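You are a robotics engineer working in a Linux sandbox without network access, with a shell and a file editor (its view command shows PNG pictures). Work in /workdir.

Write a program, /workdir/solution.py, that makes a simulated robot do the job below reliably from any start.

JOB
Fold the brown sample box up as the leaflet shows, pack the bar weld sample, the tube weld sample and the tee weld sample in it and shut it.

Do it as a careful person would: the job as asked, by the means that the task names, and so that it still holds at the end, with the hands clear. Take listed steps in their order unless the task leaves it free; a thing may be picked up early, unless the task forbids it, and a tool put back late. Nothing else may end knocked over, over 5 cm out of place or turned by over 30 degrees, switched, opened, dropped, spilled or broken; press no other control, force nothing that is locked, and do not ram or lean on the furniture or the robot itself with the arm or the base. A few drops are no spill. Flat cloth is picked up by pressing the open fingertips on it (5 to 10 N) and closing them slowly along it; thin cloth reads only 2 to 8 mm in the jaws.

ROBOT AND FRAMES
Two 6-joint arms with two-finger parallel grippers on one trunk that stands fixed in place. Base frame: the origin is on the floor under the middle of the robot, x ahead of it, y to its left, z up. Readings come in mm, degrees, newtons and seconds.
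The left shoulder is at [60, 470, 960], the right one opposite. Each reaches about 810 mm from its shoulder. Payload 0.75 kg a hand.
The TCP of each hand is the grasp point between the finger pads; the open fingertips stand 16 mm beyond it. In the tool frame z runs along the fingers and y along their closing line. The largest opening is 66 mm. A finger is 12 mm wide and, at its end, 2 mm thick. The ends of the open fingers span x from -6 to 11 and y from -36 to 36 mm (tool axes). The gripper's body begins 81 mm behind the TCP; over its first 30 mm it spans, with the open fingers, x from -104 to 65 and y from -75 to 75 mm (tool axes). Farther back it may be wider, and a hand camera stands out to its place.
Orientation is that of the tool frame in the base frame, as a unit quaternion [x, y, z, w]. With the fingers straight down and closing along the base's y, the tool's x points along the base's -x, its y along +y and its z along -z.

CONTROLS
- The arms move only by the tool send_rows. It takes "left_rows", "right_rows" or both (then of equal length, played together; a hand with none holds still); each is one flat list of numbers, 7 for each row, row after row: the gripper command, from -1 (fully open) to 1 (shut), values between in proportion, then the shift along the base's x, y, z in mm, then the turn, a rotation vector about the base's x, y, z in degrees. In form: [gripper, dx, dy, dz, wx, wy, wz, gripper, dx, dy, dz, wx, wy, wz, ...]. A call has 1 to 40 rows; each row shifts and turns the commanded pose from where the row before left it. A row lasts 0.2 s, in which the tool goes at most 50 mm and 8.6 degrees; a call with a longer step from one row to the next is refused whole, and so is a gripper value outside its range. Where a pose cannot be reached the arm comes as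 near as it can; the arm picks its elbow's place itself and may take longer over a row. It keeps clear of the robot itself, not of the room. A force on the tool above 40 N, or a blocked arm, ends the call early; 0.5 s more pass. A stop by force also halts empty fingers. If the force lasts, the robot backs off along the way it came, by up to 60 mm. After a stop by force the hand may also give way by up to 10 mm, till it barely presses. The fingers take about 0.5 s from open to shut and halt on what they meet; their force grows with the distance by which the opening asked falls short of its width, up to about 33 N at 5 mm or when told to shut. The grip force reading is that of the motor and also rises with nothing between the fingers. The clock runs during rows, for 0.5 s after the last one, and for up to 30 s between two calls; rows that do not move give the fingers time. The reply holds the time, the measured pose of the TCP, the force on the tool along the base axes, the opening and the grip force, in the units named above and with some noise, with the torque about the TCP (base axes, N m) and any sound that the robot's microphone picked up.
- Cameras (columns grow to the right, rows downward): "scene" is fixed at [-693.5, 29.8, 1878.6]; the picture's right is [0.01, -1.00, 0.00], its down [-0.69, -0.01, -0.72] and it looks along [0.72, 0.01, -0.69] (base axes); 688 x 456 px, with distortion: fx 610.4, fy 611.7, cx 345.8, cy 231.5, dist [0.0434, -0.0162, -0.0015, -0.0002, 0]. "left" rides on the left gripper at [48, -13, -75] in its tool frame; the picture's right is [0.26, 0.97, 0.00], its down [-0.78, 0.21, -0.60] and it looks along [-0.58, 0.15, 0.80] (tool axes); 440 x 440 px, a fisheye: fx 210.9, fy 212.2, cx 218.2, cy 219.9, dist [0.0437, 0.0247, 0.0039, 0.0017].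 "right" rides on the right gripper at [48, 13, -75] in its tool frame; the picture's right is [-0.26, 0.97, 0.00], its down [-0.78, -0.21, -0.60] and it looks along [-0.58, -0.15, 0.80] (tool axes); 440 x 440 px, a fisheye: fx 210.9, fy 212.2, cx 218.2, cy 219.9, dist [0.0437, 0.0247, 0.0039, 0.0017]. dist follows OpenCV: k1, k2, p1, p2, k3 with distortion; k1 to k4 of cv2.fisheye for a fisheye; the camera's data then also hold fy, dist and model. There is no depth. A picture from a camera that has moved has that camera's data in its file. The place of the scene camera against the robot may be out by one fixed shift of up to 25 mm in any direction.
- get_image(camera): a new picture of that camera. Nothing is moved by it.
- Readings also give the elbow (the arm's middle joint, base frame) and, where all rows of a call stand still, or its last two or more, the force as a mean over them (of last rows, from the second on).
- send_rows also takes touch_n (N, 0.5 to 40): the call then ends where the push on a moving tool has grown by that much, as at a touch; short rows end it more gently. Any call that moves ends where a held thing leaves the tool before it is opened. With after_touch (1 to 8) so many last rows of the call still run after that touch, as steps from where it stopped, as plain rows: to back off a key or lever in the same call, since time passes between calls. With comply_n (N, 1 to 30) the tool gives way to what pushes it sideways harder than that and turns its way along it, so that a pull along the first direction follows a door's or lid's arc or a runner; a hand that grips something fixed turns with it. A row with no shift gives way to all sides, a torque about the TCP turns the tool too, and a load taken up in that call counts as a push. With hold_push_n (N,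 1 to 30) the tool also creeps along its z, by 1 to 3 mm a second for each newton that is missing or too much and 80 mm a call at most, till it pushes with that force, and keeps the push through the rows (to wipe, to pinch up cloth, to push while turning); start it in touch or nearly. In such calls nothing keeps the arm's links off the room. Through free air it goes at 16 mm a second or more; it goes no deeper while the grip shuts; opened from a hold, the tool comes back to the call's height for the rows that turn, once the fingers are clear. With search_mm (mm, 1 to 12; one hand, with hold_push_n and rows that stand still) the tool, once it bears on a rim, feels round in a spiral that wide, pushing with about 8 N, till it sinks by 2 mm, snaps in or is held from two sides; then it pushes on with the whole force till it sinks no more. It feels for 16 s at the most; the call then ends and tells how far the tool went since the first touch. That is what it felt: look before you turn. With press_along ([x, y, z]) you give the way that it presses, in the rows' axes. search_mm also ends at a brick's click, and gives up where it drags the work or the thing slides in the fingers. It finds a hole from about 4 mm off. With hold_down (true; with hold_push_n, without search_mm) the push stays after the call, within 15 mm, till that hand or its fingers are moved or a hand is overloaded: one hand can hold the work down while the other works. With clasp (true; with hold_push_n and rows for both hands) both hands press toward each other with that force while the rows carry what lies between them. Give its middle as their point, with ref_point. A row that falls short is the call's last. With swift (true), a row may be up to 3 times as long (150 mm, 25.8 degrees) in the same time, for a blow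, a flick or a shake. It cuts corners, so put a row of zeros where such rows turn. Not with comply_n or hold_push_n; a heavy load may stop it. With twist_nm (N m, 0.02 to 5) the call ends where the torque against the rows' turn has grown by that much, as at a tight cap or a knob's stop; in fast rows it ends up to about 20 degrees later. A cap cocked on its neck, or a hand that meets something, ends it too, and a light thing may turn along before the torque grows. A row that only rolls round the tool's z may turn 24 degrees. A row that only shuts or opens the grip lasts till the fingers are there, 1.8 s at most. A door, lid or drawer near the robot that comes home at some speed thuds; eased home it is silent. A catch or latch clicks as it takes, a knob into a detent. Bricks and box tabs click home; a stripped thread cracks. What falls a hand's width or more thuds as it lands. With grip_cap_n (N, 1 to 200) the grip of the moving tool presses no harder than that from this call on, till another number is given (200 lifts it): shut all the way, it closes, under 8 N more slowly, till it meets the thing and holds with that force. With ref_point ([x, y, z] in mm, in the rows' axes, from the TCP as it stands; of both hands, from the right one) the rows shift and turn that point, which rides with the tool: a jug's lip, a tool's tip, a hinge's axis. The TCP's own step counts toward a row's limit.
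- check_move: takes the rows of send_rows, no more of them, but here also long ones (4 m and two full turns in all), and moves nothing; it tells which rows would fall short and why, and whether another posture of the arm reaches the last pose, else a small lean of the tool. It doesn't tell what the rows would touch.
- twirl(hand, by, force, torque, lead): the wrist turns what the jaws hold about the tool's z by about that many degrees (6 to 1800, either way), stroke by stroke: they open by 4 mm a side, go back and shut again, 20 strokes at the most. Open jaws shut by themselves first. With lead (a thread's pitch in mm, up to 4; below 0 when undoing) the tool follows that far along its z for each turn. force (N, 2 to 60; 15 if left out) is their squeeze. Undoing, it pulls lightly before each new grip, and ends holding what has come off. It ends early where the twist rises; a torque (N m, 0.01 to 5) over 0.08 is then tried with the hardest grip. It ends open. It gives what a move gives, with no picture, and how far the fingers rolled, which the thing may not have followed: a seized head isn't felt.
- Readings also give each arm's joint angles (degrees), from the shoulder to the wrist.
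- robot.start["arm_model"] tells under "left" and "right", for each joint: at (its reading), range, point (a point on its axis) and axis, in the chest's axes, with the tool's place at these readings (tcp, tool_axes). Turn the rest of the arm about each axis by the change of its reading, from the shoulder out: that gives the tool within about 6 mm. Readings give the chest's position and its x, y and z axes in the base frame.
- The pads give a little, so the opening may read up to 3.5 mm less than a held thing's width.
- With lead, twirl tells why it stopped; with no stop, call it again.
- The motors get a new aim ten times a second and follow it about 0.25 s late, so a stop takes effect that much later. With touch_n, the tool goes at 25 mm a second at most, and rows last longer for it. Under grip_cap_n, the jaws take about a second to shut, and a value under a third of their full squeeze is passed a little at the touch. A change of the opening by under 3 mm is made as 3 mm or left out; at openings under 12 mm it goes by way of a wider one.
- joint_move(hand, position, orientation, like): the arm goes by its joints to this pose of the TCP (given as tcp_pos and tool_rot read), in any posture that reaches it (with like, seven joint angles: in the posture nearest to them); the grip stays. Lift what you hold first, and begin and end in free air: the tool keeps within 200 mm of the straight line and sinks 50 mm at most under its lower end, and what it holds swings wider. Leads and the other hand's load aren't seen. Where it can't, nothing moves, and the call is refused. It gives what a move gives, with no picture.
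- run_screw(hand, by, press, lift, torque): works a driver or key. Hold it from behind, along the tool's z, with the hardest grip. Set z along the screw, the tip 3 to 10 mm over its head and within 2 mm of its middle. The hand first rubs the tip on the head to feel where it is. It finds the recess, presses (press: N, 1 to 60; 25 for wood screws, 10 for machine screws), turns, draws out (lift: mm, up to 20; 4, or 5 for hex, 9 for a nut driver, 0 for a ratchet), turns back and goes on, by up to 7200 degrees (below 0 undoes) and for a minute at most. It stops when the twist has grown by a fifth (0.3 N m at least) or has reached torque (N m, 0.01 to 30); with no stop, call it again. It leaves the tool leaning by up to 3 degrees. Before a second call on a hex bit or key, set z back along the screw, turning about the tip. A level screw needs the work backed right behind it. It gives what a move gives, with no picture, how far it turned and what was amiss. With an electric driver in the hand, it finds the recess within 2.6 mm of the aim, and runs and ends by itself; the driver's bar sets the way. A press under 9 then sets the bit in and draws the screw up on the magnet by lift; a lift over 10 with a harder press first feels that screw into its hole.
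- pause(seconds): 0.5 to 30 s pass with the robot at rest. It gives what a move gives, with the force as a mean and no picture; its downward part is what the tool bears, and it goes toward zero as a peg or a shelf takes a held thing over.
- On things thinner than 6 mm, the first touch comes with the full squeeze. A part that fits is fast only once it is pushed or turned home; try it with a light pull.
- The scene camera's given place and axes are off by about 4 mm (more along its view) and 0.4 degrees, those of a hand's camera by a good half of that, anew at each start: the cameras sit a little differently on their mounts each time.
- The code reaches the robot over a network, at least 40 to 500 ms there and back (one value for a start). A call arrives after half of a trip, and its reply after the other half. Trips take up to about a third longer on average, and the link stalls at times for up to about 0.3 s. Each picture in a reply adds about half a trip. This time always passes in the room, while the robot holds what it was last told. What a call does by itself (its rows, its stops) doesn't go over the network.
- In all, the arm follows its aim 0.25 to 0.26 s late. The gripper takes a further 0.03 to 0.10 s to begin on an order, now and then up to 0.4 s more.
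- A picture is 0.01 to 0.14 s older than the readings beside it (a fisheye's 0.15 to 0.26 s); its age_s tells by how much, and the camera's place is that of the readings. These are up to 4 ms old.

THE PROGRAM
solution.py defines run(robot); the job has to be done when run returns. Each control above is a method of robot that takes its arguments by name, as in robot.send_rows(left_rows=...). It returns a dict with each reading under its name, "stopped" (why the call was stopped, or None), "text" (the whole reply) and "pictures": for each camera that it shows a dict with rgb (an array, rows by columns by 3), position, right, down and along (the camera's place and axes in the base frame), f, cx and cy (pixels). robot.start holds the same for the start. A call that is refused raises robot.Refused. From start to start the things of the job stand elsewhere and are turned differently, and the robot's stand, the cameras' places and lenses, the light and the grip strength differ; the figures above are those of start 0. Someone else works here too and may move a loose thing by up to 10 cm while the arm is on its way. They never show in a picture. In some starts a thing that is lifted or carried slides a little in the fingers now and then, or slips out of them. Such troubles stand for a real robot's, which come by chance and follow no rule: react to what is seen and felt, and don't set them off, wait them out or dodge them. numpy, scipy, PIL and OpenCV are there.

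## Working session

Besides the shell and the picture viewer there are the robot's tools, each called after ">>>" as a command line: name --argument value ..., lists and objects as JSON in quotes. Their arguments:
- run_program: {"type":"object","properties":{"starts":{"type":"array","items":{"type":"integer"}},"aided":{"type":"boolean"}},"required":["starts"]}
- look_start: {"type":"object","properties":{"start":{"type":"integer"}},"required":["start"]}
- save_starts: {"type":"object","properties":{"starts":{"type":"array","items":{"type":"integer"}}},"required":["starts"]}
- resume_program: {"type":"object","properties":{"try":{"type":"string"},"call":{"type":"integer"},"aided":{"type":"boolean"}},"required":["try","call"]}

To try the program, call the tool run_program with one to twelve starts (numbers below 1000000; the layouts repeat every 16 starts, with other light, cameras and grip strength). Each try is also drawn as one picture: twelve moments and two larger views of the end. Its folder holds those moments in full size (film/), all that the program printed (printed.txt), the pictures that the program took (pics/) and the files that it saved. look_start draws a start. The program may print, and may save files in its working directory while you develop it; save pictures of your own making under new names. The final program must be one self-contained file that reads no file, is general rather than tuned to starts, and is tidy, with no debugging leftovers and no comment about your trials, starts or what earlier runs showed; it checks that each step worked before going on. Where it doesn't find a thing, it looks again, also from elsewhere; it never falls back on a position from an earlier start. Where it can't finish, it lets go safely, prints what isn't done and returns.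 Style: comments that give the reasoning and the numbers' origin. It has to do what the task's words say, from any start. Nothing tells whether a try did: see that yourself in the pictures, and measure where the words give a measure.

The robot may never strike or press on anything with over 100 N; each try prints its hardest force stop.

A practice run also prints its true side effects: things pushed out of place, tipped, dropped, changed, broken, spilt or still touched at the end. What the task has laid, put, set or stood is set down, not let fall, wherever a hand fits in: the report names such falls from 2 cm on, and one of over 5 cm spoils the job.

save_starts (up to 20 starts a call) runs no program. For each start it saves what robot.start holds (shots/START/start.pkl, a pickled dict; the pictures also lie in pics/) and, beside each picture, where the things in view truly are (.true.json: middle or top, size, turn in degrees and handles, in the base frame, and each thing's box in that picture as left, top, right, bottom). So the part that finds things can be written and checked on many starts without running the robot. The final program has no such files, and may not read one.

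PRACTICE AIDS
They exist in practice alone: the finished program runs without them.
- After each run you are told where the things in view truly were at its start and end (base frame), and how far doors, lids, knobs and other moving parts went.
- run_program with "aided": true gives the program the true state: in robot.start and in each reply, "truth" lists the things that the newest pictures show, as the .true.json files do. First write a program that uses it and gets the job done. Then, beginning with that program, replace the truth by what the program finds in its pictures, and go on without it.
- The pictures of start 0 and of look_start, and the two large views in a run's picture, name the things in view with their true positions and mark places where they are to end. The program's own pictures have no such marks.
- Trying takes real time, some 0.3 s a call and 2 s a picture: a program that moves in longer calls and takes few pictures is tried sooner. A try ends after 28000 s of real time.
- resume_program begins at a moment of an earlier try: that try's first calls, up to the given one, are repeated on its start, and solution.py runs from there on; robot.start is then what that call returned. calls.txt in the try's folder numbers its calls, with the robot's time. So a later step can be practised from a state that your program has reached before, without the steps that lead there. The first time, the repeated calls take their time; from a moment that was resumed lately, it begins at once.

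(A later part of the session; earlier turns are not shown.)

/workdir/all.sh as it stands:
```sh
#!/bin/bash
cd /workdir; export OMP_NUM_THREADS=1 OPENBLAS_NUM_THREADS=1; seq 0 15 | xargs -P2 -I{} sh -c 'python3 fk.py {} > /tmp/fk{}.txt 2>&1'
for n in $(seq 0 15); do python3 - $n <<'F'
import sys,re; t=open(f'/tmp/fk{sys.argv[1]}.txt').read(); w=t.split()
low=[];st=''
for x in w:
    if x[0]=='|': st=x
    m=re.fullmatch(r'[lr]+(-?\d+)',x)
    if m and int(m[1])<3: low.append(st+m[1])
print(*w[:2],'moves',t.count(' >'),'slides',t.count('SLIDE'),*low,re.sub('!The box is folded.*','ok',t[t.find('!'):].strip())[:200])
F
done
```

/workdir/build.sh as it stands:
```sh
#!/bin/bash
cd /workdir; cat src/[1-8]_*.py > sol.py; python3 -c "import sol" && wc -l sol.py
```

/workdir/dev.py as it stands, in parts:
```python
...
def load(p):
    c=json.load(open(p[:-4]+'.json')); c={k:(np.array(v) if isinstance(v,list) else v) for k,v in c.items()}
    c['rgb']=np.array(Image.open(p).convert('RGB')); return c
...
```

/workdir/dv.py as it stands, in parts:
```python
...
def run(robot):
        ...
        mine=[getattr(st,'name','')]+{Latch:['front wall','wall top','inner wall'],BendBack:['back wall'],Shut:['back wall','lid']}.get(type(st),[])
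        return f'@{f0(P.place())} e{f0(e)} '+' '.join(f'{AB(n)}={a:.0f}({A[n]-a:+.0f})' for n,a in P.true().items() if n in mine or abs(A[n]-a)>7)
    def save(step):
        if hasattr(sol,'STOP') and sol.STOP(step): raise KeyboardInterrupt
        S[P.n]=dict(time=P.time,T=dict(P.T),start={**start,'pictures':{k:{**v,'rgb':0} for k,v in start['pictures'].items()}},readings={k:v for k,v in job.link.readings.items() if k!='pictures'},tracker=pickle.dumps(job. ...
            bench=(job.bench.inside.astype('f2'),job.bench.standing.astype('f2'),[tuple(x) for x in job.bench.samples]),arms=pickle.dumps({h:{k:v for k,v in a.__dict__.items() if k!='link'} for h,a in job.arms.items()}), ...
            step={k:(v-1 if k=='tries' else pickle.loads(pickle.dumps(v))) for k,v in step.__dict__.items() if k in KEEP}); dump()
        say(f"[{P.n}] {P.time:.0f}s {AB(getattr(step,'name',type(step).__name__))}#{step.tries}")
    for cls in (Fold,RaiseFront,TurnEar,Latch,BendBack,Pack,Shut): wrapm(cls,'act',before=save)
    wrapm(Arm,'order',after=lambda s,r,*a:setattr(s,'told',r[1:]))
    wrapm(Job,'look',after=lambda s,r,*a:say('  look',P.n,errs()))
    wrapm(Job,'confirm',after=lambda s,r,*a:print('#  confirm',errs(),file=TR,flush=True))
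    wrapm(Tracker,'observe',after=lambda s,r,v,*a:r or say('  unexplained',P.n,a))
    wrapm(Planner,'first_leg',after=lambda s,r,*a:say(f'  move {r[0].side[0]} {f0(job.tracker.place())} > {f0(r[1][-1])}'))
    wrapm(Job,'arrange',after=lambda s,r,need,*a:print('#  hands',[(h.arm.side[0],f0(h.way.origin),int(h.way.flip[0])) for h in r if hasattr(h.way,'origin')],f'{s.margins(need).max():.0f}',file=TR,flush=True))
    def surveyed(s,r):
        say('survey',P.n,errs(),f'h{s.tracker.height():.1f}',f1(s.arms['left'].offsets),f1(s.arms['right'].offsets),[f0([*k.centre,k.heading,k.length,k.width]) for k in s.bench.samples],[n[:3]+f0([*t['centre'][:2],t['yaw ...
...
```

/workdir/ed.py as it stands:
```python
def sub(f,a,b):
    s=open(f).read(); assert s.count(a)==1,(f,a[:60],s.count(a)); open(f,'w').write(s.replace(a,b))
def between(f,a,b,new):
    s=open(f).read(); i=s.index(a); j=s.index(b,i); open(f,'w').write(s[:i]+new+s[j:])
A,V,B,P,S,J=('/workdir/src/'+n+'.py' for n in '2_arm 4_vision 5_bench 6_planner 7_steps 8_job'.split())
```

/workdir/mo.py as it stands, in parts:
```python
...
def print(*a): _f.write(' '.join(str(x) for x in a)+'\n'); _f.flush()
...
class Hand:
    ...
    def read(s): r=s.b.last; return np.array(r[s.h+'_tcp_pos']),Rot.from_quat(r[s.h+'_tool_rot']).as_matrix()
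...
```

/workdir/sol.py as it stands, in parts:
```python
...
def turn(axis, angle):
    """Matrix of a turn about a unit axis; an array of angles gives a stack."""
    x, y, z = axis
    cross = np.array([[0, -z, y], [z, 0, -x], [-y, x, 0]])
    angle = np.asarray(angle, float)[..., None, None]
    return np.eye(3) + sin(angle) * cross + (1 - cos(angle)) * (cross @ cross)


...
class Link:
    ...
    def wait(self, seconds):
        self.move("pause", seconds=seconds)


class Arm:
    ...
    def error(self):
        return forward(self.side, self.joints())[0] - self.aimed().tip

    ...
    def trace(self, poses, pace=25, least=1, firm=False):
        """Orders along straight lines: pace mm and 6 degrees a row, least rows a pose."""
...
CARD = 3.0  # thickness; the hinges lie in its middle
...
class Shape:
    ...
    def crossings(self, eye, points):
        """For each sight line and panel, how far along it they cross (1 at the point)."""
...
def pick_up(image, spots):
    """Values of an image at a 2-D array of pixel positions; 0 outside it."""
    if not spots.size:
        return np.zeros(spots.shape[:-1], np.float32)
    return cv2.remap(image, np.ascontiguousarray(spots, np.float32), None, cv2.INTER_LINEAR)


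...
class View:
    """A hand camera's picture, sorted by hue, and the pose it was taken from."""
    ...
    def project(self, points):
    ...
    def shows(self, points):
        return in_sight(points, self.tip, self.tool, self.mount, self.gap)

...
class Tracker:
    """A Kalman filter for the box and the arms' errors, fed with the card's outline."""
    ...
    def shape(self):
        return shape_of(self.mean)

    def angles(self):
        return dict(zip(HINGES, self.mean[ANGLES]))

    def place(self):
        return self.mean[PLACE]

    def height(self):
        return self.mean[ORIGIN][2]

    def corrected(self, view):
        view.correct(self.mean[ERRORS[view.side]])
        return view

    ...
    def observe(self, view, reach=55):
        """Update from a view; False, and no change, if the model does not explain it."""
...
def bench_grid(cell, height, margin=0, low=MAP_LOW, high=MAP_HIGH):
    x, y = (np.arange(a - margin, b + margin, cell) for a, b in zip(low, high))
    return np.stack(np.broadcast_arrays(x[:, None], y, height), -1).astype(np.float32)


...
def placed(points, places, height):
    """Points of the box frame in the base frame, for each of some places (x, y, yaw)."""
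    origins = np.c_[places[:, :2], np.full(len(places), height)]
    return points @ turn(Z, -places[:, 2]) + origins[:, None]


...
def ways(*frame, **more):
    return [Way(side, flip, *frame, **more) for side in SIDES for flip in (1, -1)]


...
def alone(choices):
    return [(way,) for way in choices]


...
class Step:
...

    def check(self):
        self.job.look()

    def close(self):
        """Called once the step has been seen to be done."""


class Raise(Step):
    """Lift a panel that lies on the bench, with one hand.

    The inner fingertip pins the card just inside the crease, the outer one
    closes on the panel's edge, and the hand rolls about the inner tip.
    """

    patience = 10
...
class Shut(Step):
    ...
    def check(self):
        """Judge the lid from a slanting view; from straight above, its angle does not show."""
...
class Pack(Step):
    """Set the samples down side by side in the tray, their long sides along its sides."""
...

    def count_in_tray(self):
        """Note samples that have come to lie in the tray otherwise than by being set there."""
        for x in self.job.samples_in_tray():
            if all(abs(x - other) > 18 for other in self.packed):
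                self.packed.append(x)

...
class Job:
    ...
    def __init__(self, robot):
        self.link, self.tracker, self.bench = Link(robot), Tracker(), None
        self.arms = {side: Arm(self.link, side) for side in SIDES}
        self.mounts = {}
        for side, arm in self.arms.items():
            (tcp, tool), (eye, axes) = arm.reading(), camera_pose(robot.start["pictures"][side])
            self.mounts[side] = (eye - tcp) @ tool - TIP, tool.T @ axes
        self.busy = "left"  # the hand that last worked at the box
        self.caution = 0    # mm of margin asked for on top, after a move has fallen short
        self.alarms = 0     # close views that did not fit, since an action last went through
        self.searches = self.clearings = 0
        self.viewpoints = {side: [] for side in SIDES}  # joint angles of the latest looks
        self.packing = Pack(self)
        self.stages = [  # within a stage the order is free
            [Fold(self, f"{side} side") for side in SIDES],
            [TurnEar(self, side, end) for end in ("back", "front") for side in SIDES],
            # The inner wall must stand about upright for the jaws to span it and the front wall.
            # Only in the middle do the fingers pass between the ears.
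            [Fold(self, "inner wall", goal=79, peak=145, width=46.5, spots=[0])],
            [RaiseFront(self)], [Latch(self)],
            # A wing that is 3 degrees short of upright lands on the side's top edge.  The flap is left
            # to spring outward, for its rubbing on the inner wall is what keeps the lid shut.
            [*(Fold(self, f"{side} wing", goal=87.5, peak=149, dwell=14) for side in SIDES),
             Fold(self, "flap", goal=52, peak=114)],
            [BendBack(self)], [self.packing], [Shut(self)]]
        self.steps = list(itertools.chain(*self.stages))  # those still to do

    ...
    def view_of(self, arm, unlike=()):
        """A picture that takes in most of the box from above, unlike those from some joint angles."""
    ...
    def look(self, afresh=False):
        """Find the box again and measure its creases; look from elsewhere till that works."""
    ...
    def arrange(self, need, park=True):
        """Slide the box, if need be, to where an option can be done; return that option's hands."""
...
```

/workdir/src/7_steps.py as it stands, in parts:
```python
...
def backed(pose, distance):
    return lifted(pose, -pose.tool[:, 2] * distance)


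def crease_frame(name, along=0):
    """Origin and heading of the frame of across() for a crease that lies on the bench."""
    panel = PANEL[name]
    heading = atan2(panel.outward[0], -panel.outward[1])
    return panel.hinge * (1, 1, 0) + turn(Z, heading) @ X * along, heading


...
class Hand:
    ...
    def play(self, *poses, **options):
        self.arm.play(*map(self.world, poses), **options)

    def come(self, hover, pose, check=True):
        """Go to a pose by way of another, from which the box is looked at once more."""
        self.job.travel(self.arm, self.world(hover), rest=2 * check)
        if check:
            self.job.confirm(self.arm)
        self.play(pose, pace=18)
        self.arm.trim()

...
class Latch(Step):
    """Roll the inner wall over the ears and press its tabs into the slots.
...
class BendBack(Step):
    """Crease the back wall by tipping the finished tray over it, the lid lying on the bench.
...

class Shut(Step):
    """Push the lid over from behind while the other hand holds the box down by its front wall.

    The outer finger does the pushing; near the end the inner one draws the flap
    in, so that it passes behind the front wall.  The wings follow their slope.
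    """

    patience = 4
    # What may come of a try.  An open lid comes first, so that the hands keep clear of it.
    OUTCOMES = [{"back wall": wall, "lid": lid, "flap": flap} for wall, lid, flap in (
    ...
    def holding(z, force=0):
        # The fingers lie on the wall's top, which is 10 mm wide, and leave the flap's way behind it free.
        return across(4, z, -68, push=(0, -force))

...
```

View /workdir/v/a.png

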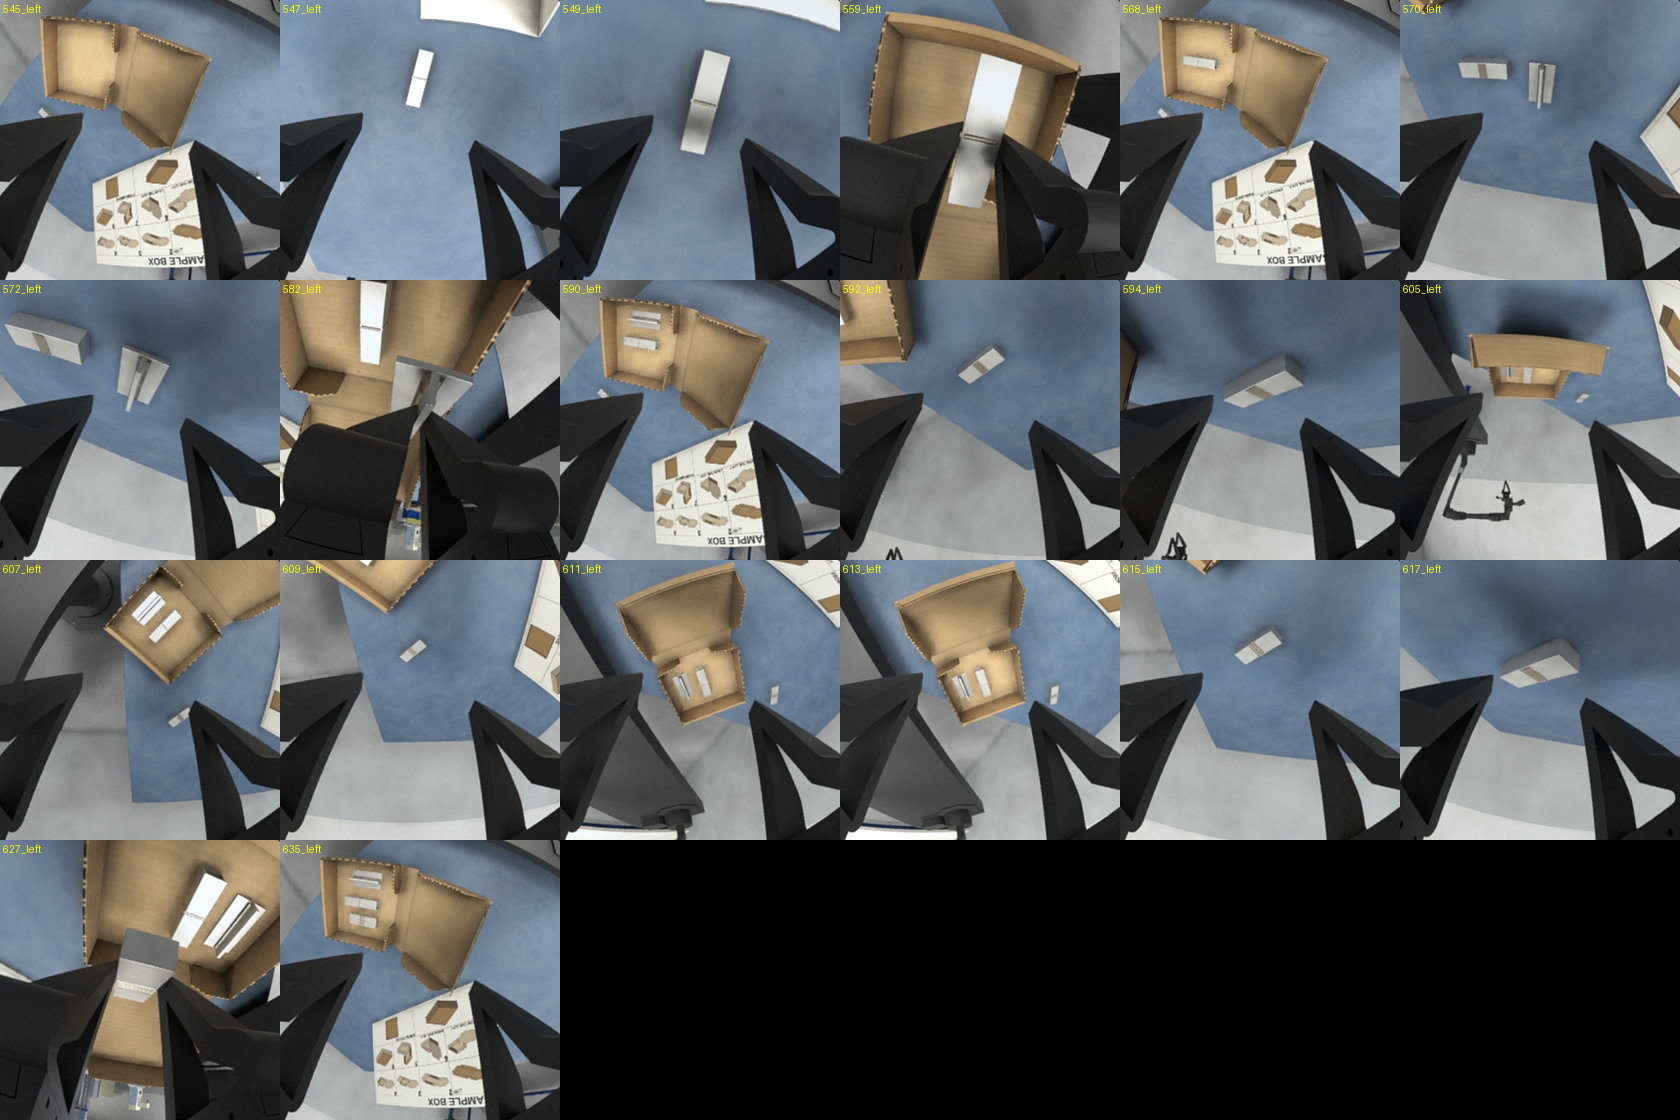

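```bash
cd /workdir; cat > e1.py <<'EOF'
from ed import *
sub(S,'''class Shut(Step):
''','''class Seat(Step):
    """Press the inner wall right down again; the grip that tips the tray draws it up by a millimetre."""

    def __init__(self, job):
        super().__init__(job, "press the inner wall down")
        keys = [backed(Latch.top(68), 45), Latch.top(53)]
        self.need = alone(way for along in (0, -50, 50) for way in ways(keys, *crease_frame("front wall", along)))
        self.pressed = False

    def done(self):
        return self.pressed or self.tries == 2  # the tabs hold even so, and the box can be shut

    def needs(self):
        return [self.need]

    def act(self):
        hand, = self.job.arrange(self.need)
        above, top = hand.way.keys
        hand.come(above, Latch.top(66), check=False)
        hand.play(Latch.top(56), least=2)
        # From 25 N on the wall top comes level.  Pressed straight down, the box needs no holding.
        for force in (15, 22, 26):
            if hand.arm.force() < 31:  # the robot stops at 40 N
                hand.play(top._replace(push=-force * Z), least=3, firm=True, rest=1)
        self.job.link.wait(4)
        self.pressed = abs(hand.arm.error()[2]) < 12  # else the fingers are not on the wall
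        hand.play(Latch.top(62), backed(Latch.top(75), 50))


class Shut(Step):
''')
sub(J,"[BendBack(self)], [self.packing]","[BendBack(self)], [Seat(self)], [self.packing]")
EOF
python e1.py && ./build.sh; sed -i 's/Latch,BendBack,Pack,Shut): wrapm/Latch,BendBack,Seat,Pack,Shut): wrapm/' dv.py; ./all.sh; grep -o "|S[^|]*" /tmp/fk*.txt | cut -c1-90 | paste - - | head -20
```

```text
2536 sol.py
0 1150s moves 11 slides 2 |rs2 ok
1 1021s moves 7 slides 0 ok
2 1050s moves 8 slides 0 |ls2 ok
3 1075s moves 9 slides 0 ok
4 1025s moves 6 slides 0 ok
5 1080s moves 10 slides 0 |P2 ok
6 1063s moves 9 slides 0 ok
7 1043s moves 9 slides 0 ok
8 1016s moves 7 slides 0 ok
9 1052s moves 9 slides 0 ok
10 1169s moves 13 slides 1 ok
11 1034s moves 8 slides 0 |P2 ok
12 1065s moves 9 slides 0 |lbe2 ok
13 1088s moves 10 slides 0 ok
14 1041s moves 8 slides 0 ok
15 1038s moves 9 slides 0 |P2 ok
/tmp/fk0.txt:|S r51 	/tmp/fk0.txt:|S lr10 !The box is folded, packed and shut.
/tmp/fk1.txt:|S r58 	/tmp/fk1.txt:|S lr32 !The box is folded, packed and shut.
/tmp/fk10.txt:|S r24 	/tmp/fk10.txt:|S >l(386,151,-3) lr45 !The box is folded, packed and shut.
/tmp/fk11.txt:|S r34 	/tmp/fk11.txt:|S lr23 !The box is folded, packed and shut.
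/tmp/fk12.txt:|S r58 	/tmp/fk12.txt:|S lr9 !The box is folded, packed and shut.
/tmp/fk13.txt:|S r59 	/tmp/fk13.txt:|S lr28 !The box is folded, packed and shut.
/tmp/fk14.txt:|S r25 	/tmp/fk14.txt:|S lr4 !The box is folded, packed and shut.
/tmp/fk15.txt:|S r57 	/tmp/fk15.txt:|S lr38 !The box is folded, packed and shut.
/tmp/fk2.txt:|S >l(374,116,-1) r65 	/tmp/fk2.txt:|S lr37 !The box is folded, packed and shut.
/tmp/fk3.txt:|S r66 	/tmp/fk3.txt:|S lr29 !The box is folded, packed and shut.
/tmp/fk4.txt:|S r48 	/tmp/fk4.txt:|S lr18 !The box is folded, packed and shut.
/tmp/fk5.txt:|S r65 	/tmp/fk5.txt:|S lr40 !The box is folded, packed and shut.
/tmp/fk6.txt:|S r28 	/tmp/fk6.txt:|S lr10 !The box is folded, packed and shut.
/tmp/fk7.txt:|S r57 	/tmp/fk7.txt:|S lr31 !The box is folded, packed and shut.
/tmp/fk8.txt:|S >l(353,109,-12) r50 	/tmp/fk8.txt:|S lr43 !The box is folded, packed and shut.
/tmp/fk9.txt:|S r56 	/tmp/fk9.txt:|S >l(376,94,-21) lr38 !The box is folded, packed and shut.
```

```bash
cd /workdir; cat src/3_box.py src/4_vision.py
```

```text
# ----------------------------------------------------------------- the box

CARD = 3.0  # thickness; the hinges lie in its middle

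# Panels of the flat blank, measured in pictures of it: name, parent, a point of
# the hinge, the way the panel extends from there, and its outline.  An angle is
# positive when the panel has been folded up and inward.
Panel = namedtuple("Panel", "name parent hinge outward outline")


def centred(name, parent, hinge_y, outward, right_half):
    half = np.array(right_half, float)
    return [Panel(name, parent, vec(0, hinge_y, CARD / 2), outward,
                  np.r_[half, half[::-1] * (-1, 1)])]


def paired(name, parent, hinge, outward, right_outline):
    outline = np.array(right_outline, float)
    return [Panel(f"{side} {name}", parent.format(side), vec(*hinge, CARD / 2) * (sign, 1, 1),
                  outward * (sign, 1, 1), (outline * (sign, 1))[::sign])
            for side, sign in (("right", 1), ("left", -1))]


PANELS = (
    centred("floor", None, 0, Y, [(91.5, 81.5), (91.5, -81.5)])
    + paired("side", "floor", (91.5, 0), X, [(91.5, 78.3), (140, 78.3), (140, -78.3), (91.5, -78.3)])
    + paired("front ear", "{} side", (116, -78.3), -Y,
             [(94, -78.3), (138.5, -78.3), (137.7, -118), (129.5, -138.8), (94, -138.8)])
    + paired("back ear", "{} side", (116, 78.3), Y,
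             [(94, 133.5), (129, 133.5), (137.7, 113), (138.5, 78.3), (94, 78.3)])
    + centred("front wall", "floor", -81.5, -Y, [(92, -81.5), (92, -129.6)])
    + centred("wall top", "front wall", -129.6, -Y, [(90, -129.6), (90, -136.5)])
    + centred("inner wall", "wall top", -136.5, -Y,
              [(87.5, -136.5), (87.5, -183), (69, -183), (67, -186), (35, -186), (33, -183)])
    + centred("back wall", "floor", 81.5, Y, [(92, 129.7), (92, 81.5)])
    + centred("lid", "back wall", 129.7, Y, [(87, 282), (87, 129.7)])
    + paired("wing", "lid", (87, 219), X,
             [(87, 276.5), (127, 260.5), (127, 179), (113.5, 154), (98.7, 138.2), (87, 133.5)])
    + centred("flap", "lid", 282, Y, [(72, 322.5), (82, 284)]))
PANEL = {panel.name: panel for panel in PANELS}
INDEX = {panel.name: index for index, panel in enumerate(PANELS)}
HINGES = [panel.name for panel in PANELS[1:]]
WIDTH = {panel.name: ((panel.outline - panel.hinge[:2]) @ panel.outward[:2]).max() for panel in PANELS}
CHART_ORIGIN = vec(-160, -200)


def lineage(name):
    return lineage(PANEL[name].parent) + [name] if name else []


def chart_blank():
    """Which panel lies at each square mm of the flat blank; -1 for none."""
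    chart = np.zeros((540, 320), np.uint8)
    for index, panel in enumerate(PANELS):
        cv2.fillPoly(chart, [np.round(panel.outline - CHART_ORIGIN).astype(np.int32)], index + 1)
    return chart.astype(int) - 1


def mark_edges(spacing, inset):
    """Points along the panels' outlines, with their outward normals and panels."""
    points, normals, owners = [], [], []
    for index, panel in enumerate(PANELS):
        for a, b in zip(panel.outline, np.roll(panel.outline, -1, 0)):
            length, along = norm(b - a), unit(b - a)
            if length > 12:
                for s in np.linspace(inset, length - inset, int(length / spacing) + 2):
                    points.append((*(a + along * s), CARD / 2))
                    normals.append((-along[1], along[0], 0))
                    owners.append(index)
    return np.array(points), np.array(normals), np.array(owners)


def mark_faces():
    """Points about 40 mm apart that stand for the whole card in collision checks."""
    points, _, owners = mark_edges(40, 0)
    inner = np.array([(x, y, CARD / 2) for x in (-45, 0, 45) for y in (-40, 0, 40, 170, 210, 250)])
    points = np.r_[points, inner]
    owners = np.r_[owners, np.where(inner[:, 1] < 100, INDEX["floor"], INDEX["lid"])]
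    kept = np.unique(np.round(points[:, :2] / 22), axis=0, return_index=True)[1]
    return points[kept], owners[kept]


CHART = chart_blank()
EDGE_POINTS, EDGE_NORMALS, EDGE_OWNERS = mark_edges(9, 3)
FACE_POINTS, FACE_OWNERS = mark_faces()
MOVED_BY = np.array([[hinge in lineage(panel.name) for hinge in HINGES] for panel in PANELS])

# Points where the card's outline shows from some eye.  along follows the edge,
# away leaves the card at right angles to the line of sight, and on_bench tells
# the edges that have no other panel behind them.
Outline = namedtuple("Outline", "points along away owners on_bench")


class Shape:
    """The blank with its creases at given angles, standing at a given place."""

    def __init__(self, angles, origin=np.zeros(3), yaw=0):
        self.axes, self.shifts = [turn(Z, yaw)], [origin]
        for panel in PANELS[1:]:
            axes, shift = self.axes[INDEX[panel.parent]], self.shifts[INDEX[panel.parent]]
            fold = turn((panel.outward[1], -panel.outward[0], 0), angles[panel.name])
            self.axes.append(axes @ fold)
            self.shifts.append(shift + axes @ (panel.hinge - fold @ panel.hinge))
        self.axes, self.shifts = np.array(self.axes), np.array(self.shifts)

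    def directions(self, flat, owners):
        return np.einsum("...ij,...j", self.axes[owners], flat)

    def points(self, flat, owners):
        return self.directions(flat, owners) + self.shifts[owners]

    def cloud(self):
        return self.points(FACE_POINTS, FACE_OWNERS)

    def fine_cloud(self):
        """Points 10 mm apart, for a sample could hide between those of the plain cloud."""
        spots = np.argwhere(CHART[::10, ::10] >= 0) * 10
        inner = np.c_[spots[:, ::-1] + CHART_ORIGIN, np.full(len(spots), CARD / 2)]
        return self.points(np.r_[EDGE_POINTS, inner], np.r_[EDGE_OWNERS, CHART[tuple(spots.T)]])

    def crossings(self, eye, points):
        """For each sight line and panel, how far along it they cross (1 at the point)."""
        start = np.einsum("kji,kj->ki", self.axes, eye - self.shifts)
        way = np.einsum("kji,nj->nki", self.axes, points - eye)
        depth = (CARD / 2 - start[:, 2]) / np.where(abs(way[..., 2]) < 1e-6, 1e-6, way[..., 2])
        spot = start[:, :2] + depth[..., None] * way[..., :2] - CHART_ORIGIN + 0.5
        spot = np.clip(spot, 0, (319, 539)).astype(int)
        crossed = (CHART[spot[..., 1], spot[..., 0]] == np.arange(len(PANELS))) & (depth > 0)
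        return np.where(crossed, depth, np.inf)

    def outline(self, eye):
        owners = EDGE_OWNERS
        middle, outward = self.points(EDGE_POINTS, owners), self.directions(EDGE_NORMALS, owners)
        face = self.axes[owners, :, 2]
        # The cut edge has two rims; the outline is the one where exactly one of
        # the adjoining surfaces faces the eye.
        sight = middle - eye
        rim = -np.sign((sight * face).sum(1) * (sight * outward).sum(1))[:, None] * face
        points, along = middle + rim * CARD / 2, np.cross(outward, face)
        away = unit(np.cross(along, sight))
        away *= np.sign((away * (outward + rim)).sum(1))[:, None]
        # Look 0.012 rad (2.5 pixels) past the edge for other card.
        depth = self.crossings(eye, points + away * 0.012 * norm(sight)[:, None]).min(1)
        seen = (depth > 1 + 8 / norm(sight)) & (norm(np.cross(along, unit(sight))) > 0.3)
        return Outline(points[seen], along[seen], away[seen], owners[seen], np.isinf(depth[seen]))


# ------------------------------------------------------------------ seeing

HUE_STEP = 0.37  # in log(red / blue) the card lies this far above grey, and the bench below


def pick_up(image, spots):
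    """Values of an image at a 2-D array of pixel positions; 0 outside it."""
    if not spots.size:
        return np.zeros(spots.shape[:-1], np.float32)
    return cv2.remap(image, np.ascontiguousarray(spots, np.float32), None, cv2.INTER_LINEAR)


def twist(axis, through):
    """Spin and velocity of space per degree of a turn about an axis."""
    spin = np.radians(axis)
    return np.r_[spin, np.cross(through, spin)]


def camera_pose(picture):
    return vec(*picture["position"]), np.column_stack([picture[k] for k in ("right", "down", "along")])


def in_sight(points, tip, tool, mount, gap):
    """True where a hand's camera sees points past or between its own fingers."""
    eye, axes = mount
    sight = unit((points - tip[..., None, :]) @ tool - eye)
    past = sight @ unit(vec(-eye[2], 0, eye[0])) > 0.08
    # A line of sight has left the fingers at their tips, or 30 mm behind their middle.
    length = 1 / np.maximum(np.maximum(-sight[..., 0] / (eye[0] + 30), -sight[..., 2] / eye[2]), 1e-6)
    between = abs(eye[1] + sight[..., 1] * length) < gap / 2 - 3
    return (past | between) & (sight @ axes[:, 2] > cos(55)) & (sight[..., 2] > cos(68))


class View:
    """A hand camera's picture, sorted by hue, and the pose it was taken from."""

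    def __init__(self, side, picture, mount, gap=OPEN):
        self.side, self.mount, self.gap, self.dist = side, mount, gap, picture["dist"]
        self.focal, self.centre = vec(picture["f"], picture["fy"]), vec(picture["cx"], picture["cy"])
        eye, axes = camera_pose(picture)
        tool = axes @ mount[1].T
        self.joints = inverse(side, eye - tool @ mount[0], tool)
        self.correct(np.zeros(12))

        image = cv2.GaussianBlur(picture["rgb"].astype(np.float32), (0, 0), 0.7)
        self.grey, self.warmth = image.mean(2), image[..., 0] - image[..., 2]
        hue = np.log((image[..., 0] + 8) / (image[..., 2] + 8))
        # Take out the camera's colour cast: roughly by the dark grey fingers, then by card and bench.
        hue -= np.median(np.append(hue[250:][abs(self.grey[250:] - 47) < 27], 0))
        for _ in range(3):
            off = (hue - HUE_STEP * np.sign(hue))[self.grey > 50]
            hue -= np.median(np.append(off[abs(off) < 0.15], 0))
        # kind is 1 on card, -1 on the blue bench, and 0 on what is grey or too dark to tell.
        self.kind = np.sign(hue) * (abs(hue) > HUE_STEP / 2) * (self.grey > 28)
        self.bench_grey = np.median(np.append(self.grey[self.kind < 0], 110))

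    def correct(self, errors):
        """Apply the arm's six joint offsets and the six errors of the camera's mount."""
        self.tip, self.tool, axes, places = forward(self.side, self.joints + errors[:6])
        self.eye = self.tip + self.tool @ (self.mount[0] + errors[6:9])
        self.axes = self.tool @ turn_by(errors[9:]) @ self.mount[1]
        self.twists = np.array([twist(*joint) for joint in zip(axes, places)]
                               + [np.r_[0, 0, 0, axis] for axis in self.tool.T]
                               + [twist(axis, self.eye) for axis in self.tool.T])

    def project(self, points):
        ray = (points - self.eye.astype(points.dtype)) @ self.axes.astype(points.dtype)
        off_axis = norm(ray[..., :2]) + 1e-6
        angle = np.arctan2(off_axis, ray[..., 2])
        k1, k2, k3, k4 = map(float, self.dist)
        square = angle * angle
        scale = angle * (1 + square * (k1 + square * (k2 + square * (k3 + square * k4)))) / off_axis
        return ray[..., :2] * scale[..., None] * self.focal.astype(ray.dtype) + self.centre.astype(ray.dtype)

    def shows(self, points):
        return in_sight(points, self.tip, self.tool, self.mount, self.gap)

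    def across(self, outline):
        """Pixels of outline points, the outward normals there, and pixels per mm along them."""
        spots = self.project(outline.points)
        slope = np.stack([self.project(outline.points + step) - spots for step in np.eye(3)], -1)
        normal = unit(np.einsum("nij,nj->ni", slope, outline.along))[:, ::-1] * (1, -1)
        normal *= np.sign(np.einsum("ni,nij,nj->n", normal, slope, outline.away))[:, None]
        return spots, normal, np.einsum("ni,nij->nj", normal, slope)

    def find_edges(self, spots, normal, reach):
        """Pixels along each normal to the nearest step from card to bench, and if there is one."""
        ticks = np.arange(-reach - 3, reach + 3.1, 0.5)
        line = spots[:, None] + ticks[:, None] * normal[:, None]
        warmth, kind = pick_up(self.warmth, line), pick_up(self.kind, line)
        fall = warmth[:, 4:-8] - warmth[:, 8:-4]
        valid = (kind[:, 1:-11] > 0.5) & (kind[:, 11:-1] < -0.5)
        best = (fall * valid / (1 + abs(ticks[6:-6]) / reach / 4)).argmax(1)
        rows, inner = np.arange(len(best)), best.clip(1, fall.shape[1] - 2)
        a, b, c = (fall[rows, inner + k] for k in (-1, 0, 1))
        between = np.clip((c - a) / np.maximum(2 * (2 * b - a - c), 1e-6), -1, 1)
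        return ticks[inner + 6] + 0.5 * between, valid[rows, best] & (b > 8)

    def judge(self, shape):
        """Counts of outline points borne out and belied, and a score for inner edges."""
        outline = shape.outline(self.eye)
        step = outline.away * 0.012 * norm(outline.points - self.eye)[:, None]
        spots = self.project(np.stack([outline.points - step, outline.points + step]))
        (inside, outside), grey = pick_up(self.kind, spots), pick_up(self.grey, spots) + 10
        known = (abs(inside) > 0.5) & (abs(outside) > 0.5)
        fits = (inside > 0.5) & (np.where(outline.on_bench, -outside, outside) > 0.5)
        # Card in front of card shows only by its shading; 15 % counts as a clear step.
        shading = np.minimum(abs(np.log(grey[0] / grey[1])) / 0.15, 1) - 0.35
        return ((fits & outline.on_bench).sum(), (known & ~fits).sum(),
                0.7 * shading[fits & ~outline.on_bench].sum())

    def score(self, shape):
        hits, misses, shading = self.judge(shape)
        return hits - misses + shading

    def stray_card(self, shape):
        """How much of the box shows outside a convex shape, as a share of that shape's picture."""
        hull = np.zeros(self.kind.shape, np.uint8)
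        cv2.fillConvexPoly(hull, cv2.convexHull(np.round(self.project(shape.cloud())).astype(np.int32)), 1)
        labels = ndimage.label(self.kind > 0.5)[0]
        box = np.isin(labels, labels[hull > 0]) & (labels > 0)
        return (box & (ndimage.maximum_filter(hull, 9) == 0)).sum() / max(hull.sum(), 1)


# The tracker's state: per arm six joint offsets and six mount errors, then the
# box's x, y, z (the bench top) and yaw, then the crease angles.
ERRORS = {"left": slice(0, 12), "right": slice(12, 24)}
ORIGIN, YAW, ANGLES = slice(24, 27), 27, slice(28, None)
PLACE = [24, 25, YAW]
SLOT = {name: 28 + index for index, name in enumerate(HINGES)}
BENCH_HEIGHT = 740  # a work bench's; only the first guess

# Spreads to begin with, from the stated 2 to 6 degrees at the hand and 2 mm at the mount.
ARM_SPREAD = vec(1.2, 1, 1, 2, 2, 2, 2, 2, 2, 0.3, 0.3, 0.3)
# What differs from picture to picture: the camera's pose, and a bias of all edges in pixels.
JITTER = vec(0.4, 0.4, 0.4, 0.1, 0.1, 0.1, 0.3)


def shape_of(state):
    return Shape(dict(zip(HINGES, state[ANGLES])), state[ORIGIN], state[YAW])


class Tracker:
    """A Kalman filter for the box and the arms' errors, fed with the card's outline."""

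    def __init__(self):
        self.mean = np.zeros(28 + len(HINGES))
        self.mean[ORIGIN][2] = BENCH_HEIGHT
        self.cov = np.diag(np.r_[ARM_SPREAD, ARM_SPREAD, 50, 50, 6, 15, [0.3] * len(HINGES)] ** 2)
        self.outcomes = [{}]  # ways the last action may have left the creases
        self.locked = {}      # creases that can no longer move

    def shape(self):
        return shape_of(self.mean)

    def angles(self):
        return dict(zip(HINGES, self.mean[ANGLES]))

    def place(self):
        return self.mean[PLACE]

    def height(self):
        return self.mean[ORIGIN][2]

    def corrected(self, view):
        view.correct(self.mean[ERRORS[view.side]])
        return view

    def may_have_moved(self, by=30):
        self.cov[PLACE, PLACE] += (vec(1, 1, 0.3) * by) ** 2

    def expect(self, *outcomes, nudged=()):
        """Note that the box was handled; the first outcome is the intended one."""
        self.may_have_moved()
        self.outcomes = list(outcomes) or self.outcomes
        for name, slot in SLOT.items():
            self.mean[slot] = self.outcomes[0].get(name, self.mean[slot])
            if name not in self.locked and (name in nudged or abs(self.mean[slot]) > 3):
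                self.cov[slot, slot] += (3 if name in nudged else 0.8) ** 2

    def assume(self, angles, spread):
        """Take angles as known to within a spread, so that they need no search."""
        slots = [SLOT[name] for name in angles]
        self.mean[slots], self.outcomes = list(angles.values()), [{}]
        self.cov[slots], self.cov[:, slots] = 0, 0
        self.cov[slots, slots] = spread ** 2

    def lock(self, angles):
        self.locked = angles
        self.assume(angles, 0.3)

    def doubt(self, names):
        """Have the next view search for some creases afresh."""
        if not self.outcomes[0]:
            self.outcomes = [{name: self.mean[SLOT[name]] for name in names if name not in self.locked}]

    def wobble(self):
        """How far the points of the box's cloud may be out, for the doubt about its creases."""
        state = self.mean.copy()
        state[ANGLES] -= np.sqrt(self.cov.diagonal()[ANGLES]) + [15 * (name in self.outcomes[0]) for name in HINGES]
        return shape_of(state).cloud() - self.shape().cloud()

    def slide(self, view, state, reach):
        """Shift and turn the box on a grid till its outline lies between card and bench."""
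        outline = shape_of(state).outline(view.eye)
        points, away = outline.points[outline.on_bench][::2], outline.away[outline.on_bench][::2]
        pitch = max(6, reach / 10)
        pairs = np.r_[points - away * pitch, points + away * pitch]
        weights = np.repeat([1, -1], len(points))
        kind = cv2.GaussianBlur(view.kind, (0, 0), pitch / 3)
        # Turning about the middle of the view keeps turn and shift apart.
        pivot = view.eye + view.tool[:, 2] * (state[ORIGIN][2] - view.eye[2]) / view.tool[2, 2]
        ticks = pitch * np.arange(-round(reach / pitch), round(reach / pitch) + 1)
        shifts = np.array([(x, y, 0) for x in ticks for y in ticks], np.float32)
        trials = []
        for angle in ticks[abs(ticks) <= reach / 2] / 2:
            turned = ((pairs - pivot) @ turn(Z, angle).T + pivot).astype(np.float32)
            score = pick_up(kind, view.project(turned + shifts[:, None])) @ weights
            score -= (norm(shifts) + 4 * abs(angle)) * 2 / reach
            trials.append((score.max(), angle, score.argmax()))
        _, angle, best = max(trials)
        state = state.copy()
        state[ORIGIN] = turn(Z, angle) @ (state[ORIGIN] - pivot) + pivot + shifts[best]
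        state[YAW] += angle
        return state

    def swing(self, view, state, name):
        """Try one crease at all angles, in steps of 3 mm at its far edge, and keep the best."""
        lever = {"back wall": 240, "lid": 190, "front wall": 90}.get(name, 55)
        angles = np.arange(0, 125, np.degrees(3 / lever))
        angles = angles[abs(angles - state[SLOT[name]]) < 9000 / lever]
        trial, scores = state.copy(), []
        for angle in angles:
            trial[SLOT[name]] = angle
            scores.append(view.score(shape_of(trial)) - abs(angle - state[SLOT[name]]) / 15)
        return angles[np.argmax(scores)]

    def refine(self, view, guess, mean, cov, reaches):
        """Robust Gauss-Newton fit to the edges found within each reach, in pixels."""
        n, errors = len(mean), ERRORS[view.side]
        certainty = np.diag(np.r_[np.zeros(n), JITTER ** -2])
        certainty[:n, :n] = np.linalg.inv(cov)
        prior, state = np.r_[mean, np.zeros(7)], np.r_[guess, np.zeros(7)]
        for reach in reaches:
            view.correct(state[errors] + np.r_[np.zeros(6), state[n:n + 6]])
            shape = shape_of(state[:n])
            outline = shape.outline(view.eye)
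            spots, normal, gain = view.across(outline)
            offset, found = view.find_edges(spots, normal, reach)
            offset, found = offset - state[-1], found & outline.on_bench
            # Every unknown moves the edge points by a twist, so one product gives the slopes.
            lever = np.c_[np.cross(outline.points, gain), gain]
            hinges = np.array([twist(axes @ np.cross(panel.outward, Z), axes @ panel.hinge + shift)
                               for panel, axes, shift in zip(PANELS, shape.axes, shape.shifts)][1:])
            slopes = np.zeros((len(offset), n + 7))
            slopes[:, errors] = -lever @ view.twists.T
            slopes[:, ORIGIN], slopes[:, YAW] = gain, lever @ twist(Z, state[ORIGIN])
            slopes[:, 28:n] = lever @ hinges.T * MOVED_BY[outline.owners]
            slopes[:, n:-1], slopes[:, -1] = slopes[:, errors][:, 6:], 1
            step = np.zeros(n + 7)
            for scale in (reach / 2, reach / 3, reach / 4, reach / 4):
                weighted = slopes.T * found / (1 + ((offset - slopes @ step) / scale) ** 2)
                total = certainty + weighted @ slopes
                step = np.linalg.solve(total, certainty @ (prior - state) + weighted @ offset)
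            state += step
        return state[:n], np.linalg.inv(total)[:n, :n]

    def fit(self, view, outcome, reach):
        """State and spread that explain a view, starting from one outcome."""
        mean, cov = self.mean.copy(), self.cov.copy()
        slots = [SLOT[name] for name in outcome]
        mean[slots] = list(outcome.values())
        cov[slots], cov[:, slots] = 0, 0
        cov[slots, slots] = 15 ** 2
        state = self.slide(self.corrected(view), mean, reach)
        state = self.refine(view, state, mean, cov, (10, 7, 4))[0]
        state[slots] = mean[slots]
        for name in list(outcome) * min(2, len(outcome)):
            state[SLOT[name]] = mean[SLOT[name]] = self.swing(view, state, name)
        cov[slots, slots] = 4 ** 2
        state, spread = self.refine(view, state, mean, cov, (5, 3, 2.5))
        surprise = (state - mean) @ np.linalg.solve(cov, state - mean)
        return view.score(shape_of(state)), view.judge(shape_of(state)), surprise, state, spread

    def observe(self, view, reach=55):
        """Update from a view; False, and no change, if the model does not explain it."""
        fits = [self.fit(view, outcome, reach) for outcome in self.outcomes]
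        _, (hits, misses, _), surprise, state, spread = max(fits, key=lambda fit: fit[0])
        good = hits >= 30 and misses <= 0.2 * hits and surprise < 80
        if good:
            self.mean, self.cov, self.outcomes = state, spread, [{}]
        self.corrected(view)
        return good

    def relocate(self, view):
        """Look for the box wherever the view shows card, turned any way; True if it is found."""
        grid = bench_grid(8, self.height() + 10)
        card = (pick_up(view.kind, view.project(grid)) > 0.5) & view.shows(grid)
        if card.sum() < 200:
            return False
        before, middle = self.place(), Shape(self.angles()).cloud().mean(0)
        self.may_have_moved(80)
        trials = []
        for yaw in before[2] + np.arange(-180, 180, 45):
            self.mean[PLACE] = *(grid[card].mean(0) - turn(Z, yaw) @ middle)[:2], yaw
            score, _, _, state, _ = self.fit(view, self.outcomes[0], 90)
            trials.append((score, *state[PLACE]))
        self.mean[PLACE] = max(trials)[1:]
        if self.observe(view, 30):
            return True
        self.mean[PLACE] = before
        return False

    def confirm(self, view):
        """A small update from a close view; False if it plainly shows something else."""
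        self.may_have_moved(2)
        state, spread = self.refine(view, self.mean, self.mean, self.cov, (8, 5, 3))
        hits, misses, _ = view.judge(shape_of(state))
        if hits >= 15 and misses <= 0.3 * hits:
            self.mean, self.cov = state, spread
        return misses <= 8 + 0.5 * hits

    def find_blank(self, views):
        """Match the flat outline to the views that show most card, and start from the best."""
        cell, half = 8, 45
        grid = bench_grid(cell, self.height(), margin=360)
        plans = [pick_up(view.kind, view.project(grid)) for view in views]
        flat = np.mgrid[-half:half + 1, -half:half + 1].transpose(1, 2, 0) * cell
        trials = []
        for index in np.argsort([-(plan > 0.5).sum() for plan in plans])[:3]:
            matches = []
            for yaw in range(-180, 180, 8):
                spot = np.clip(flat @ turn(Z, yaw)[:2, :2] - CHART_ORIGIN, 0, (319, 539)).astype(int)
                card = CHART[spot[..., 1], spot[..., 0]] >= 0
                template = 2.0 * card - ndimage.maximum_filter(card, 7)
                match = cv2.matchTemplate(plans[index], template.astype(np.float32), cv2.TM_CCORR)
                i, j = np.unravel_index(match.argmax(), match.shape)
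                matches.append((match[i, j], *grid[i + half, j + half, :2], yaw))
            # The blank is nearly alike at both ends, so the other way round is tried too.
            best = max(matches)
            for match in (best, max(m for m in matches if abs(wrap(m[3] - best[3])) > 90)):
                self.mean[PLACE] = match[1:]
                trials.append((self.fit(views[index], {}, 40)[0], index, match[1:]))
        _, index, self.mean[PLACE] = max(trials)
        return self.observe(views[index], 40) and views[index]
```

```bash
cd /workdir; cat > tr.py <<'EOF'
import pickle,glob,re,numpy as np,sol; from sol import *
for d in sorted(glob.glob('runs/070_start*'))+sorted(glob.glob('runs/065_start*')):
    mounts,pics=pickle.load(open(d+'/pics.pkl','rb')); tr=open(d+'/trace.txt').read().split('\n'); out=[]
    for k,l in enumerate(tr):
        if re.match(r'\d+ set_down',l) and not re.match(r'\d+ (set_down|trim)',tr[k+1]):
            m=next((re.match(r'(\d+) view_of.*pic(\d+)',x) for x in tr[k:k+4] if 'view_of' in x),None)
            if not m: continue
            i=int(m[2]); n,side,pic,T,state=pics[i]
            t=Tracker(); t.__dict__.update(pickle.loads(state)); v=t.corrected(View(side,pic,mounts[side]))
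            if t.angles()['back wall']<20 or not t.observe(v): continue
            x,y,yaw=t.place(); true=[(np.array(s['centre'][:2])-(x,y))@turn(Z,yaw)[:2,:2] for nme,s in T.items() if 'weld' in nme]
            r=[]
            for sx in (-48,0,48):
                patch=np.array([(sx+a,b,CARD+8) for a in range(-15,16,3) for b in range(-30,31,5)],float)
                pts=placed(patch,t.place()[None],t.height())
                vis=v.shows(pts)[0]&(t.shape().crossings(v.eye,pts[0]).min(1)>1)
                card=pick_up(v.kind,v.project(pts))[0]>0.5
                there=any(abs(p[0]-sx)<22 and abs(p[1])<50 for p in true)
                r.append(f"{'S' if there else '-'}{vis.mean():.1f}/{(vis&~card).sum()/max(vis.sum(),1):.2f}")
            out.append(' '.join(r))
    print(d[-2:],' | '.join(out))
EOF
python tr.py
```

```text
64 -1.0/0.00 S1.0/0.84 -1.0/0.00 | S1.0/0.78 S1.0/0.83 -1.0/0.00 | S1.0/0.77 S1.0/0.84 S1.0/1.00
66 S1.0/0.95 -1.0/0.00 -1.0/0.00 | S1.0/0.94 S1.0/0.73 -1.0/0.00 | S1.0/0.93 S1.0/0.73 S1.0/0.58
67 -1.0/0.00 S1.0/0.88 -1.0/0.00 | S1.0/0.73 S1.0/0.88 -1.0/0.00 | S1.0/0.71 S1.0/0.85 S1.0/0.99
68 S1.0/0.76 -1.0/0.00 -1.0/0.00 | S1.0/0.77 S1.0/0.70 -1.0/0.00 | S1.0/0.83 S1.0/0.73 S1.0/0.96
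69 S1.0/0.73 -1.0/0.00 -1.0/0.00 | S1.0/0.73 S1.0/1.00 -1.0/0.00 | S1.0/0.76 S1.0/1.00 S1.0/0.81
71 -1.0/0.00 S1.0/0.81 -1.0/0.00 | S1.0/1.00 S1.0/0.89 -1.0/0.00 | S1.0/1.00 S1.0/0.81 S1.0/0.73
72 -1.0/0.00 S1.0/0.88 -1.0/0.00 | S1.0/0.73 S1.0/0.89 -1.0/0.00 | S1.0/0.73 S1.0/0.87 S1.0/1.00
73 -1.0/0.00 S1.0/0.82 -1.0/0.00 | S1.0/0.91 S1.0/0.80 -1.0/0.00 | S1.0/1.00 S1.0/0.78 S1.0/0.64
74 -1.0/0.00 S1.0/0.75 -1.0/0.00 | -1.0/0.00 S1.0/0.71 S1.0/0.90 | S1.0/0.92 S1.0/0.73 S1.0/0.92
76 
77 S1.0/1.00 -1.0/0.00 -1.0/0.00 | S1.0/1.00 S1.0/0.84 -1.0/0.00 | S1.0/0.99 S1.0/0.83 S1.0/0.73
79 S1.0/0.87 -1.0/0.00 -1.0/0.00 | S1.0/0.87 S1.0/1.00 -1.0/0.00 | S1.0/0.85 S1.0/1.00 S1.0/0.73
48 -1.0/0.00 S1.0/0.82 -1.0/0.00 | S1.0/0.67 S1.0/0.85 -1.0/0.00 | S1.0/0.66 S1.0/0.86 S1.0/0.82
49 S1.0/0.73 -1.0/0.00 -1.0/0.00 | S1.0/0.73 S1.0/0.75 -1.0/0.00 | S1.0/0.73 S1.0/0.70 S1.0/0.99
50 -1.0/0.00 S1.0/0.90 -1.0/0.00 | S1.0/0.99 S1.0/0.87 -1.0/0.00 | S1.0/0.98 S1.0/0.90 S1.0/0.80
51 
52 
53 -1.0/0.00 S1.0/0.73 -1.0/0.00 | S1.0/1.00 S1.0/0.65 -1.0/0.00 | S1.0/1.00 S1.0/0.66 S1.0/0.81
54 -1.0/0.00 S1.0/0.82 -1.0/0.00 | S1.0/0.94 S1.0/0.82 -1.0/0.00 | S1.0/0.92 S1.0/0.82 S1.0/0.73
55 -1.0/0.00 S1.0/0.69 -1.0/0.00 | S1.0/0.91 S1.0/0.73 -1.0/0.00 | S1.0/0.91 S1.0/0.73 S1.0/0.86
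56 S1.0/0.74 -1.0/0.00 -1.0/0.00 | S1.0/0.78 S1.0/1.00 -1.0/0.00 | S1.0/0.71 S1.0/1.00 S1.0/0.78
58 -1.0/0.00 S1.0/0.81 -1.0/0.00 | S1.0/0.81 S1.0/0.88 -1.0/0.00 | S1.0/0.90 S1.0/0.73 S1.0/0.98
59 S1.0/1.00 -1.0/0.00 -1.0/0.00 | S1.0/1.00 S1.0/0.82 S1.0/0.77
62 -1.0/0.00 S1.0/1.00 -1.0/0.00 | S1.0/0.70 S1.0/1.00 -1.0/0.00 | S1.0/0.77 S1.0/0.99 S1.0/0.85
```

```bash
cd /workdir; cat > e1.py <<'EOF'
from ed import *
sub(S,'''    def count_in_tray(self):
''','''    def check(self):
        """Make sure of the latest sample: it hides over half of a patch of 30 by 60 mm in its slot."""
        view, tracker = self.job.look(), self.job.tracker
        if self.packed:
            patch = bench_grid(3, CARD + 8, 0, (-15, -30), (16, 31)).reshape(-1, 3) + self.packed[-1] * X
            patch = placed(patch, tracker.place()[None], tracker.height())
            in_view = view.shows(patch) & (tracker.shape().crossings(view.eye, patch[0]).min(1) > 1)
            if (in_view & (pick_up(view.kind, view.project(patch)) > 0.5)).mean() > 0.8:
                print("A sample is not where it was set down; looking for it.")
                self.packed.pop()
                self.count_in_tray()

    def count_in_tray(self):
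''')
EOF
python e1.py && ./build.sh; cat > tr2.py <<'EOF'
import pickle,glob,re,numpy as np,sol,types; from sol import *
sol.print=lambda t:None
for d in sorted(glob.glob('runs/070_start*'))[:5]:
    mounts,pics=pickle.load(open(d+'/pics.pkl','rb')); tr=open(d+'/trace.txt').read().split('\n'); out=[]
    for k,l in enumerate(tr):
        if re.match(r'\d+ set_down',l) and not re.match(r'\d+ (set_down|trim)',tr[k+1]):
            m=next((re.match(r'(\d+) view_of.*pic(\d+)',x) for x in tr[k:k+4] if 'view_of' in x),None)
            if not m: continue
            n,side,pic,T,state=pics[int(m[2])]
            t=Tracker(); t.__dict__.update(pickle.loads(state)); v=t.corrected(View(side,pic,mounts[side]))
            if t.angles()['back wall']<20 or not t.observe(v): continue
            r=''
            for sx in (-48,0,48):
                p=Pack(types.SimpleNamespace(look=lambda:v,tracker=t)); p.count_in_tray=lambda:None; p.packed=[sx]; p.check(); r+='S' if p.packed else '-'
            out.append(r)
    print(d[-2:],*out)
EOF
python tr2.py; sed -i 's/Shut.check=lambda s:setattr(s,.seen_shut.,True);/& Pack.check=Step.check;/' fk.py; python fk.py 1 | cut -c1-600; awk 'length>122' sol.py | wc -l
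```

```text
2548 sol.py
64 -S- SS- SSS
66 S-- SS- SSS
67 -S- SS- SSS
68 S-- SS- SSS
69 S-- SS- SSS
1 1021s 389c cpu20 |rs >l(328,224,1) l36 l17 |ls >l(438,180,39) l65 l20 |lbe lr19 |rbe lr28 |lfe >l(385,87,23) rl37 |rfe >l(355,266,-8) lr32 |iw l49 l20 |fw l49 |L rl8 |lw >l(389,358,-27) l58 l45 l45 |rw l32 >l(463,146,35) l35 l35 |f l18 >l(372,105,-8) l69 |B l48 |S r58 |P r31 r34 r3 |S lr32 !The box is folded, packed and shut.
0
```

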